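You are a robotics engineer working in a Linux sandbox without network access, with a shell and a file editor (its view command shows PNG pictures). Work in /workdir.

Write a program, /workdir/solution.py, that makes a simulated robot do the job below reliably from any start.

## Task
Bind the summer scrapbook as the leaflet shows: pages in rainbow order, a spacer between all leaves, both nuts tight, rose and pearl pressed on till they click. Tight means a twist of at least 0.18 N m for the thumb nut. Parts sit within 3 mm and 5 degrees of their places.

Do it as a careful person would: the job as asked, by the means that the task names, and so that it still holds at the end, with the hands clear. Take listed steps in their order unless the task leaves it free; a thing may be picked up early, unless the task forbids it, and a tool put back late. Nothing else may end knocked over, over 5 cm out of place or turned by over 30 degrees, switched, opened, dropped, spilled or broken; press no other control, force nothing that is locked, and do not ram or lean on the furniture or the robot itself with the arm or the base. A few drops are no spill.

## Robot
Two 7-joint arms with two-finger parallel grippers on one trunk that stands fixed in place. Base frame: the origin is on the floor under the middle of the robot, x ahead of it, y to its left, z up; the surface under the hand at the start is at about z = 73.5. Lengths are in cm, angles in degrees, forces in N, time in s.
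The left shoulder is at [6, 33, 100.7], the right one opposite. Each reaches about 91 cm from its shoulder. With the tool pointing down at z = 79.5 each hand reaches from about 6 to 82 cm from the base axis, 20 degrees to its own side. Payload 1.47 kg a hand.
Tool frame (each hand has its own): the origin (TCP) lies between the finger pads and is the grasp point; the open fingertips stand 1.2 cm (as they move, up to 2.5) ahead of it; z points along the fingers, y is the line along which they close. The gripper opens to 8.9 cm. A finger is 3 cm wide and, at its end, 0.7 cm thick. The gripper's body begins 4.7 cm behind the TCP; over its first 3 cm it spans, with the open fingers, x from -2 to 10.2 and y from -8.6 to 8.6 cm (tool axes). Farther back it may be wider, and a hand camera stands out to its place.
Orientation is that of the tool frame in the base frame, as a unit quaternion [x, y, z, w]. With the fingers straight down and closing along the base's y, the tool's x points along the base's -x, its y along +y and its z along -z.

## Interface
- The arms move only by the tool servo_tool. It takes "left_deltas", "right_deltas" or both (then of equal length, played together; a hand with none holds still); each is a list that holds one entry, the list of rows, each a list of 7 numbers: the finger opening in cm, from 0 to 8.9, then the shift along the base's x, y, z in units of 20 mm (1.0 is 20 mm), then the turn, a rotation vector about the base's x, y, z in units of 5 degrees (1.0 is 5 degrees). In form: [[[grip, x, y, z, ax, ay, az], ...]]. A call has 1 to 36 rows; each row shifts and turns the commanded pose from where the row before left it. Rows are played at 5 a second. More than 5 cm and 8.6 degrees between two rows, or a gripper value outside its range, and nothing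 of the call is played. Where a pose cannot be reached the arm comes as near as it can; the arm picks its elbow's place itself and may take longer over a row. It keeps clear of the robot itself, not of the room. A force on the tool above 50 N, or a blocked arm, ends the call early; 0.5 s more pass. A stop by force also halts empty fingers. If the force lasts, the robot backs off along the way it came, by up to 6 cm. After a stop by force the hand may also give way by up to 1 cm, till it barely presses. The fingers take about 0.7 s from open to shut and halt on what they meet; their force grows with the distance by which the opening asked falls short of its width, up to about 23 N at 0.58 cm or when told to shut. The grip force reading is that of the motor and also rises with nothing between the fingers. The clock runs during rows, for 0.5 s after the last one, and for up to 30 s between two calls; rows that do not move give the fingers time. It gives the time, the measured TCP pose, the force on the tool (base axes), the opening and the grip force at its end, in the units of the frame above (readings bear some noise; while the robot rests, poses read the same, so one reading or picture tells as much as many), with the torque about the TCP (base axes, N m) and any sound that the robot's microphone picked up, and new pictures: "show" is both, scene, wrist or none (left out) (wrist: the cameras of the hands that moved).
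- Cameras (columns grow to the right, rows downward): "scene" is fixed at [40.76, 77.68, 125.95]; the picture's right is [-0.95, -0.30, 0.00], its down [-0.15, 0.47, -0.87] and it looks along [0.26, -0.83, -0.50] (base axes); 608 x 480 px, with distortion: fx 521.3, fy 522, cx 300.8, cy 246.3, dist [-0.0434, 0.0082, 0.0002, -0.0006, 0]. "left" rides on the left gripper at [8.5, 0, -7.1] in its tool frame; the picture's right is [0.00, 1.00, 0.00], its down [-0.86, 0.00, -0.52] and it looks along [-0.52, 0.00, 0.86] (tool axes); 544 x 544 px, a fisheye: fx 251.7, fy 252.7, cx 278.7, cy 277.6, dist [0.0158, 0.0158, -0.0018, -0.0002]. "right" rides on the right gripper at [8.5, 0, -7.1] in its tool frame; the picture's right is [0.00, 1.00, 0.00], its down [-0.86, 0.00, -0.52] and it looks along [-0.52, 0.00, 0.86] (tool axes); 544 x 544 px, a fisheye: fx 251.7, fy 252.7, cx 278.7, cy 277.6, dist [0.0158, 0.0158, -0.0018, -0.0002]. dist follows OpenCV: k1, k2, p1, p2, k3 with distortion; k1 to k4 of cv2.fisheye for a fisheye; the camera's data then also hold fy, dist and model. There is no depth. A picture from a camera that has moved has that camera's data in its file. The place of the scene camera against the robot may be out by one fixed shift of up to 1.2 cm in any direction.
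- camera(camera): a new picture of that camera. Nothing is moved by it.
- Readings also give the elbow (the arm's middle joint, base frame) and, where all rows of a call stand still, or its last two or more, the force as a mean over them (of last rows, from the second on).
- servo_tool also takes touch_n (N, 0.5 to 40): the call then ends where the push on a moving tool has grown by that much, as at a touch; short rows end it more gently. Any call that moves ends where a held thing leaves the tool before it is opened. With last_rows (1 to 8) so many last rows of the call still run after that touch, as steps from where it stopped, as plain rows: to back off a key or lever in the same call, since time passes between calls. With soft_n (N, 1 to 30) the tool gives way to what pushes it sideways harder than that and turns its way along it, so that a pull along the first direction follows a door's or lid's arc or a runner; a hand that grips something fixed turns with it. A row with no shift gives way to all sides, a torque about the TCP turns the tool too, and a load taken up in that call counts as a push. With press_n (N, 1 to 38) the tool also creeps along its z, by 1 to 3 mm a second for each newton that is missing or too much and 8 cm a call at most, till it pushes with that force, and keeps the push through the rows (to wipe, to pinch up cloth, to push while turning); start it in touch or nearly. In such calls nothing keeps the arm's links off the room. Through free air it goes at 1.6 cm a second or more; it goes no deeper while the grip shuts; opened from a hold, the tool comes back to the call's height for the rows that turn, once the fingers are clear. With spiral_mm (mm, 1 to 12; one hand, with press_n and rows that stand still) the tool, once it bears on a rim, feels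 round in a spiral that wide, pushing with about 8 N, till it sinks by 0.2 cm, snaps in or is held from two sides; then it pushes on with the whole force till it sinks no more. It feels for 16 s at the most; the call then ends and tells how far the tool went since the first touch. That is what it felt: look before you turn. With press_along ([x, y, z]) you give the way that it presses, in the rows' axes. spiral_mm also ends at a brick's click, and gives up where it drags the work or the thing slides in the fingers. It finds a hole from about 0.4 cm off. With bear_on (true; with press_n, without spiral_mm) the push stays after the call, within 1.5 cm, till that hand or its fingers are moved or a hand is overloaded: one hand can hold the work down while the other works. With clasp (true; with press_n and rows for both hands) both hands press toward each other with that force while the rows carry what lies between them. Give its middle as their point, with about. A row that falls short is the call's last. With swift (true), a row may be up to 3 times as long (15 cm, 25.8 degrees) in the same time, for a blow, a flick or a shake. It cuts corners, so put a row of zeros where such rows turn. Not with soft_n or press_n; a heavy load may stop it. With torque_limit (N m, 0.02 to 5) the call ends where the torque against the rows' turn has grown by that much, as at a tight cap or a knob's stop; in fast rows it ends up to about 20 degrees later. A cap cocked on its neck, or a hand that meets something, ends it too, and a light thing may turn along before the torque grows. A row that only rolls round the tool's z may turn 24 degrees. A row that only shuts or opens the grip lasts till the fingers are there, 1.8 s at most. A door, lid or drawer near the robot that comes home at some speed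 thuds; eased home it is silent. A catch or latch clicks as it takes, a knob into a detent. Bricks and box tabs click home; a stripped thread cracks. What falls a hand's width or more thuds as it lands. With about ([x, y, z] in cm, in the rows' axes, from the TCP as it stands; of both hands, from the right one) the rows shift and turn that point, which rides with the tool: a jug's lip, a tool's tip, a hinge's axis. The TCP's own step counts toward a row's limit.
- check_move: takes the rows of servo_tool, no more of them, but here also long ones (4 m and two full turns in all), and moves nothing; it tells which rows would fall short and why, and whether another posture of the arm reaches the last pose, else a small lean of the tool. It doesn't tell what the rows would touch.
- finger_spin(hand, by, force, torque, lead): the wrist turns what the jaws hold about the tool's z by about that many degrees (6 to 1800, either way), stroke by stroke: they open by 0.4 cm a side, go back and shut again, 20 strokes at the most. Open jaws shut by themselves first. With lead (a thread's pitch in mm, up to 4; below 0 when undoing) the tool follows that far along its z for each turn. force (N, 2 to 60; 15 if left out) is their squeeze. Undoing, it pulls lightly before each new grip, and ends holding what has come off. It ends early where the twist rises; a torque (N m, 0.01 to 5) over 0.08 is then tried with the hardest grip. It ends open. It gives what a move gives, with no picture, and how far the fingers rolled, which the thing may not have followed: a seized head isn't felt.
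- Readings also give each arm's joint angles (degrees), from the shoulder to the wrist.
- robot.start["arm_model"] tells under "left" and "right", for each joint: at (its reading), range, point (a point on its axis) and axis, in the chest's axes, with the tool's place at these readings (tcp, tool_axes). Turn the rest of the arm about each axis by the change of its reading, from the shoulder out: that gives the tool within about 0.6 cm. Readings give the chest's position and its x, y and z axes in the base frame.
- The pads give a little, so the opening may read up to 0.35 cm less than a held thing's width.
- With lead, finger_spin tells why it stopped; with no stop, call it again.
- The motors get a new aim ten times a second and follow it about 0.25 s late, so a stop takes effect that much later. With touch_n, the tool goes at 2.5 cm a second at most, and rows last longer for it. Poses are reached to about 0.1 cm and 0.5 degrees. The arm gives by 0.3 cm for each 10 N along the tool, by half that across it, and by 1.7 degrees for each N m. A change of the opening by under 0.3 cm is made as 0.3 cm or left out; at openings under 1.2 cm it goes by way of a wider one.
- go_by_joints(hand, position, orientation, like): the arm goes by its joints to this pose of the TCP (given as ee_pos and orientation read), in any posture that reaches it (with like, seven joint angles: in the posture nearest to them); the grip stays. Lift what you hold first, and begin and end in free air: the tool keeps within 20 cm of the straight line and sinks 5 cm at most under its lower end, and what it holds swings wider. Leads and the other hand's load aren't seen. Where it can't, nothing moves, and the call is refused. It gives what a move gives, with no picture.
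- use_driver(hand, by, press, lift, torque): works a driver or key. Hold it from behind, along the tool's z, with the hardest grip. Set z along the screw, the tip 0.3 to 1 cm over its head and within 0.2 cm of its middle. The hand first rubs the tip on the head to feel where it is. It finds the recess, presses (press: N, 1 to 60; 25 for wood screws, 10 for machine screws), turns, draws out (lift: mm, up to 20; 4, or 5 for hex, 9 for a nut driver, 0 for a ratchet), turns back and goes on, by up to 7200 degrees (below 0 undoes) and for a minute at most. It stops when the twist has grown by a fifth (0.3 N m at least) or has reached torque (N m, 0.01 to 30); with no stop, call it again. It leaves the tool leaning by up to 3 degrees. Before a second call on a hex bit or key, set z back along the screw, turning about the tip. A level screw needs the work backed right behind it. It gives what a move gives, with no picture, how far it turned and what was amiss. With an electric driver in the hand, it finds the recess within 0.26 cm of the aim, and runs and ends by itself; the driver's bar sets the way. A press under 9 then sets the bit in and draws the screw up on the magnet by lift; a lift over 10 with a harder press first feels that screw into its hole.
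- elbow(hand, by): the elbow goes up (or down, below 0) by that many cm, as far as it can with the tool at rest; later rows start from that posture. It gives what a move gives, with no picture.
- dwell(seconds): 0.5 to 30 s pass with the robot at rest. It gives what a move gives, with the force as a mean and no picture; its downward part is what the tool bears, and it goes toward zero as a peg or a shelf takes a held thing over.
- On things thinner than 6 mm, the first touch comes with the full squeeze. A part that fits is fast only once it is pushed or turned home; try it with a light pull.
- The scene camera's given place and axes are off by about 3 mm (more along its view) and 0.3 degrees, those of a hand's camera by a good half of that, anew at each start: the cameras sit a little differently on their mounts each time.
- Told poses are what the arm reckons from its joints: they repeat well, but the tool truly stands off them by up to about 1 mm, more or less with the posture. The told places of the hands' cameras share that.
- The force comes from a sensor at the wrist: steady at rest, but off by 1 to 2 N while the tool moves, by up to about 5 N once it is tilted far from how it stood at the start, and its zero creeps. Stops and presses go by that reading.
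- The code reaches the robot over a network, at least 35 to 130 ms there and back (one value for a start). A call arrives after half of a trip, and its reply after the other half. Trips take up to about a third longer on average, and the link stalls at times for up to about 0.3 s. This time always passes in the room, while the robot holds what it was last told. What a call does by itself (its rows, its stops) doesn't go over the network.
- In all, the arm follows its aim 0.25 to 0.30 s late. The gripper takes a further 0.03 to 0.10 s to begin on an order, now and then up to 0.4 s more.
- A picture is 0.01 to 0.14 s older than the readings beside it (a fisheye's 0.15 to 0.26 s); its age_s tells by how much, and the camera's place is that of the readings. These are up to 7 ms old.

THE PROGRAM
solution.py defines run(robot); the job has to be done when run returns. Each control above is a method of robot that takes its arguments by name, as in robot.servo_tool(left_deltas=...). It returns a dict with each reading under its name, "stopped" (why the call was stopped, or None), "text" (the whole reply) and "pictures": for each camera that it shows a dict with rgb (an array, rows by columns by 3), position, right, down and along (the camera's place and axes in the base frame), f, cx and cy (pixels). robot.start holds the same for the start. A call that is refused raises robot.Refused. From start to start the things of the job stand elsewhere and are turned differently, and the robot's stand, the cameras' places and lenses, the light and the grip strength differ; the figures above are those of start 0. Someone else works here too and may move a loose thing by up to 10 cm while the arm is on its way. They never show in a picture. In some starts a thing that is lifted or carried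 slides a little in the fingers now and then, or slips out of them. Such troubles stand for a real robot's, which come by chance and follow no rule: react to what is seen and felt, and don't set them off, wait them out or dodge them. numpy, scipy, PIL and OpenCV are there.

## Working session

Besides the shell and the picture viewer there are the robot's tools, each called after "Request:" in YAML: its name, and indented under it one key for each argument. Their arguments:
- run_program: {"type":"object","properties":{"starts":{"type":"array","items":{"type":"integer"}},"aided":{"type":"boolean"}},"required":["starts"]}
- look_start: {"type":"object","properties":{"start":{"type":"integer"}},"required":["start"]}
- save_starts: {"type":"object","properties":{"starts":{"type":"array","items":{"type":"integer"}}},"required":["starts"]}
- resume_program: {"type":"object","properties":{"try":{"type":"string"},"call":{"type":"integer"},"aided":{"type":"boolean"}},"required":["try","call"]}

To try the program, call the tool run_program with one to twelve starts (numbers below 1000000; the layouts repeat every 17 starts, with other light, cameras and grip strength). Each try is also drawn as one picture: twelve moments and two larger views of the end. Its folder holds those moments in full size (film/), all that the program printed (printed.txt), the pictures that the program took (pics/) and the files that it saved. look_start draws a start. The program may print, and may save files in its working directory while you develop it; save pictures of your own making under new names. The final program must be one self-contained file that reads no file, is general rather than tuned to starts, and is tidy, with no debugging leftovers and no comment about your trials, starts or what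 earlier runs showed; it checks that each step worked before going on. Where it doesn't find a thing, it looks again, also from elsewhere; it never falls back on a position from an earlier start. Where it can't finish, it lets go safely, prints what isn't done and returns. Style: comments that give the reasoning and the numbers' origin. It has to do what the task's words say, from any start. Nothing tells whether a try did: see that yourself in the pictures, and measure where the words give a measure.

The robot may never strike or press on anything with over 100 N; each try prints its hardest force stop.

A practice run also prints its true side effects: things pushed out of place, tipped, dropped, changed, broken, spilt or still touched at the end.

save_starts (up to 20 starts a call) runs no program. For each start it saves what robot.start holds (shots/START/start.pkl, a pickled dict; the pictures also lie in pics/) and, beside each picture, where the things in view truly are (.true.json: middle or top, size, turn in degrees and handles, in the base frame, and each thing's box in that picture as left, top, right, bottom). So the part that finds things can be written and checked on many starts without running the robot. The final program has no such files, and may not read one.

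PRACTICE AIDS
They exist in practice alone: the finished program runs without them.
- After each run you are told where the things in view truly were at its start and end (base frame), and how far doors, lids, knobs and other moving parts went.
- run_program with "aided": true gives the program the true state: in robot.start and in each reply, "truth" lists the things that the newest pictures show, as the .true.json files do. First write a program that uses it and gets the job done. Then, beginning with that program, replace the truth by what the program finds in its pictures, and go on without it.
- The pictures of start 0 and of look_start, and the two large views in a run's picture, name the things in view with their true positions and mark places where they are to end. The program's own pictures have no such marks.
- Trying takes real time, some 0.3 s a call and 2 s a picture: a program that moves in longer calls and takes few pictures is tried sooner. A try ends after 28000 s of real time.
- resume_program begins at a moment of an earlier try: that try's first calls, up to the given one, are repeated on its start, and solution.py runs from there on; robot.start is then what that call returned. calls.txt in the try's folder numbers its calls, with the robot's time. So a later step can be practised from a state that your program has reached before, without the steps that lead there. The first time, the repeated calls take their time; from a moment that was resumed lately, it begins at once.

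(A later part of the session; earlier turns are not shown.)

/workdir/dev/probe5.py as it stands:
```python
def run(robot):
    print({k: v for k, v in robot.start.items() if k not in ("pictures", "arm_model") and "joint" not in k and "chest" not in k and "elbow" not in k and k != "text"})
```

Request:
resume_program:
  try: "052_start173"
  call: 242

```text
start 173: the program ran to its end; ended at 468 s after 0 calls; force stops 0; side effects: al spacer4 is still touched; picture: runs/054_start173/film.png
truly, at the start (base frame, cm): spacer strip middle [67.5, 29.1, 75.5], turned -90.0 degrees; scrapbook page middle [53.5, 23.6, 75.7], turned -90.0 degrees; spacer strip middle [67.5, 25.5, 75.5], turned -90.0 degrees; scrapbook page middle [53.5, -25.4, 75.7], turned -90.0 degrees; spacer strip middle [67.5, 21.9, 75.5], turned -90.0 degrees; scrapbook page middle [53.5, 7.6, 75.7], turned -90.0 degrees; spacer strip middle [67.5, 18.3, 75.5], turned -90.0 degrees; scrapbook page middle [53.5, -41.4, 75.7], turned -90.0 degrees; spacer strip middle [67.5, -38.9, 75.5], turned -90.0 degrees; scrapbook page middle [53.0, -8.9, 75.7], turned -90.0 degrees; spacer strip middle [67.5, -42.5, 75.5], turned -90.0 degrees; scrapbook page middle [66.3, 7.6, 75.7], turned -90.0 degrees; spacer strip middle [67.5, -46.1, 75.5], turned -90.0 degrees; scrapbook front cover middle [66.3, -25.0, 75.9], turned -90.0 degrees; binding bar middle [67.5, -35.3, 75.4], turned -90.0 degrees; thumb nut middle [76.5, 21.5, 75.1], turned -90.0 degrees
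truly, at the end (base frame, cm): spacer strip middle [66.2, -3.0, 75.1], turned -90.0 degrees; scrapbook page middle [66.3, -8.9, 75.8], turned -90.0 degrees; spacer strip middle [66.2, -2.9, 75.9], turned -90.0 degrees; scrapbook page middle [66.3, -8.9, 76.6], turned -90.0 degrees; spacer strip middle [66.3, -2.9, 76.7], turned -90.0 degrees; scrapbook page middle [66.3, -8.8, 77.4], turned -90.0 degrees; spacer strip middle [66.2, -3.0, 77.5], turned -90.0 degrees; scrapbook page middle [66.3, -8.8, 78.2], turned -90.0 degrees; spacer strip middle [67.5, -38.8, 75.5], turned -90.0 degrees; scrapbook page middle [53.0, -8.9, 75.7], turned -90.0 degrees; spacer strip middle [67.5, -42.5, 75.5], turned -90.0 degrees; scrapbook page middle [66.3, 7.6, 75.7], turned -90.0 degrees; spacer strip middle [67.5, -46.1, 75.5], turned -90.0 degrees; scrapbook front cover middle [66.3, -25.0, 75.9], turned -90.0 degrees; binding bar middle [67.5, -35.3, 75.4], turned -90.0 degrees; thumb nut middle [76.5, 21.5, 75.1], turned -90.0 degrees
{'stopped': None, 't': 468.5, 'left_ee_pos': [40.02, 51.97, 99.48], 'left_orientation': [1.0, 0.0, 0.001, 0.002], 'left_wrist_force': [0.2, -0.1, 0.2], 'left_mean force': [0.04, -0.09, 0.23], 'left_wrist_torque': [0.01, 0.04, 0.0], 'left_finger_gap': 8.88, 'left_grip_force': 0.2, 'right_ee_pos': [67.52, -38.88, 77.6], 'right_orientation': [1.0, -0.001, -0.001, -0.001], 'right_wrist_force': [0.4, -0.2, 0.0], 'right_mean force': [0.36, -0.24, 0.02], 'right_wrist_torque': [0.02, 0.05, 0.01], 'right_finger_gap': 1.6, 'right_grip_force': 19.0}
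```

```bash
cd /workdir; cp dev/final_052.py solution.py; grep -B3 -A2 "passed its limit" runs/045_start142/log.txt | cut -c1-300; grep -B3 "passed its limit" runs/029_start39/log.txt | cut -c1-260 | head -8
```

```text
 293.9     fit47 orange page last_look<pick_up [53] [ 53.63 -29.61  75.53] rv[ 0.1 -0.3] yaw -0.7 d [ 0.02  0.03 -0.06] [ 0.1 -0.3 -0.1] sup 1.00 weak 1.00 vis 0.80 paint 0.81
 293.9     fit48 orange page last_look<pick_up [52, 53] [ 53.61 -29.63  75.53] rv[ 0.2 -0.3] yaw -0.6 d [ 0.01  0.02 -0.06] [ 0.2 -0.3 -0. ] sup 1.00 weak 1.00 vis 0.90 paint 0.85
 296.9 #161 R command<pick_up  [ 53.5  -36.54  77.44] rv[-0.  -0.1] yaw -0.7 e[-0.03  0.   -1.44][ 0.  -0.1 -0.1] F [0.0, 0.1, 0.3] Tz 0.01 gap 8.08 0.1   
 297.9 #162 R command<grip  [ 53.5  -36.53  77.44] rv[ 0.1 -0.1] yaw -0.7 e[-0.04 -0.01  0.01][ 0.1 -0.1 -0.1] F [0.0, 0.3, -0.2] Tz 0.0 gap 7.0 20.0 STOP stopped in row 1 (right hand): the force on the tool passed its limit at 50 N (the readings are from after the {'stops so far': '1, the hardest a
 299.9 #163 R command<move  [ 53.51 -36.54  86.86] rv[ 0.2 -0.1] yaw -0.6 e[ 0.01 -0.01  9.42][ 0.1 -0.   0.1] F [-0.1, -0.3, -0.1] Tz -0.01 gap 7.0 27.7  {'stops so far': '1, the hardest at 50 N'} 
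 302.3 #164 R command<move  [ 57.03 -16.61  86.86] rv[0.1 0. ] yaw 0.2 e[ 3.53 19.92  0.03][-0.1  0.1  0.9] F [-0.3, -0.2, -0.1] Tz -0.01 gap 7.0 27.9  {'stops so far': '1, the hardest at 50 N'} 
 556.7 #26 L move<_drop  [60.99 18.95 88.38] rv[14.  81.8] yaw 170.5 e[-0.01 -0.05 -0.02][ 0.  -0.   0.3] F [0.3, -0.5, -0.4] Tz 0.11 gap 2.52 27.5   
 558.3 #27 L move<_drop  [61.11 18.89 81.61] rv[15.7 84.2] yaw 168.3 e[ 0.11 -0.11  0.71][ 0.4  2.7 -0.6] F [-0.4, 0.8, 19.4] Tz -0.02 gap 2.52 27.4   
 559.5 #28 L move<_drop  [61.07 18.93 81.66] rv[15.1 83.9] yaw 170.9 e[ 0.07 -0.07  0.76][ 0.5  2.2 -0.2] F [2.9, 1.2, 35.0] Tz -0.18 gap 2.52 27.0   
 560.7 #29 L move<_drop  [61.14 19.23 81.45] rv[14.6 85.2] yaw 167.2 e[0.14 0.23 0.55][0.4 3.5 0.3] F [2.2, -4.6, -0.3] Tz 0.39 gap 2.52 27.1 STOP stopped in row 3 (left hand): the force on the tool passed its limit at 90 N (the readings are from after the  {'
 560.7 PRINT the left hand was stopped: stopped in row 3 (left hand): the force on the tool passed its limit at 90 N (the readings are from after the stop); the commanded pose is now the measured one
```

```bash
cd /workdir; cp dev/probe5.py solution.py; sed -n 356,362p runs/052_start173/calls.txt
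```

```text
356 670.4 s servo_tool
357 671.6 s servo_tool
358 672.8 s servo_tool
359 673.6 s servo_tool
360 674.5 s servo_tool
361 676.4 s servo_tool
362 679.0 s servo_tool
```

Request:
resume_program:
  try: "052_start173"
  call: 360

```text
start 173: the program ran to its end; ended at 674 s after 0 calls; force stops 1, the hardest at 50 N; side effects: al front is still touched; picture: runs/055_start173/film.png
truly, at the start (base frame, cm): spacer strip middle [67.5, 29.1, 75.5], turned -90.0 degrees; scrapbook page middle [53.5, 23.6, 75.7], turned -90.0 degrees; spacer strip middle [67.5, 25.5, 75.5], turned -90.0 degrees; scrapbook page middle [53.5, -25.4, 75.7], turned -90.0 degrees; spacer strip middle [67.5, 21.9, 75.5], turned -90.0 degrees; scrapbook page middle [53.5, 7.6, 75.7], turned -90.0 degrees; spacer strip middle [67.5, 18.3, 75.5], turned -90.0 degrees; scrapbook page middle [53.5, -41.4, 75.7], turned -90.0 degrees; spacer strip middle [67.5, -38.9, 75.5], turned -90.0 degrees; scrapbook page middle [53.0, -8.9, 75.7], turned -90.0 degrees; spacer strip middle [67.5, -42.5, 75.5], turned -90.0 degrees; scrapbook page middle [66.3, 7.6, 75.7], turned -90.0 degrees; spacer strip middle [67.5, -46.1, 75.5], turned -90.0 degrees; scrapbook front cover middle [66.3, -25.0, 75.9], turned -90.0 degrees; binding bar middle [67.5, -35.3, 75.4], turned -90.0 degrees; thumb nut middle [76.5, 21.5, 75.1], turned -90.0 degrees
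truly, at the end (base frame, cm): spacer strip middle [66.3, -3.0, 75.1], turned -90.0 degrees; scrapbook page middle [66.3, -8.9, 75.8], turned -90.0 degrees; scrapbook page middle [66.4, -8.9, 76.6], turned -90.0 degrees; scrapbook page middle [66.4, -8.8, 77.4], turned -90.0 degrees; scrapbook page middle [66.4, -8.9, 78.2], turned -90.0 degrees; scrapbook page middle [66.4, -8.9, 79.0], turned -90.0 degrees; scrapbook page middle [66.3, -8.9, 79.8], turned -90.0 degrees; spacer strip middle [66.3, -2.9, 79.9], turned -90.0 degrees; scrapbook front cover middle [66.3, -25.0, 75.9], turned -90.0 degrees; binding bar middle [67.5, -35.3, 75.4], turned -90.0 degrees; thumb nut middle [76.5, 21.5, 75.1], turned -90.0 degrees; thumb nut middle [76.5, 16.5, 75.1], turned -90.0 degrees; rose stud middle [75.7, -19.6, 75.1], turned -38.0 degrees; pearl stud middle [65.3, -50.0, 75.1], turned -68.0 degrees; scrapbook back cover middle [66.3, -8.4, 78.2], turned -90.0 degrees; project board middle [63.5, -8.5, 74.4], turned -90.0 degrees
{'stopped': 'stopped in row 1 (right hand): the force on the tool passed its limit at 50 N (the readings are from after the stop); the commanded pose is now the measured one', 't': 674.5, 'left_ee_pos': [40.0, 51.98, 99.46], 'left_orientation': [1.0, 0.0, 0.001, 0.002], 'left_wrist_force': [0.5, 0.1, 0.2], 'left_mean force': [0.48, -0.09, 0.42], 'left_wrist_torque': [-0.03, 0.08, -0.01], 'left_finger_gap': 8.88, 'left_grip_force': 0.2, 'right_ee_pos': [68.57, -26.61, 77.78], 'right_orientation': [1.0, 0.003, -0.002, 0.0], 'right_wrist_force': [0.4, -0.4, 0.7], 'right_mean force': [-0.71, -0.36, 3.22], 'right_wrist_torque': [0.0, 0.01, 0.0], 'right_finger_gap': 6.2, 'right_grip_force': 18.3, 'stops so far': '1, the hardest at 50 N', 'stopped in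 row 1 (right hand)': 'the force on the tool passed its limit at 50 N (the readings are from after the stop); the commanded pose is now the measured one'}
```

```bash
cd /workdir; cp dev/final_052.py solution.py; cmp solution.py runs/052_start173/solution.py && echo "final file restored"
```

```text
final file restored
```

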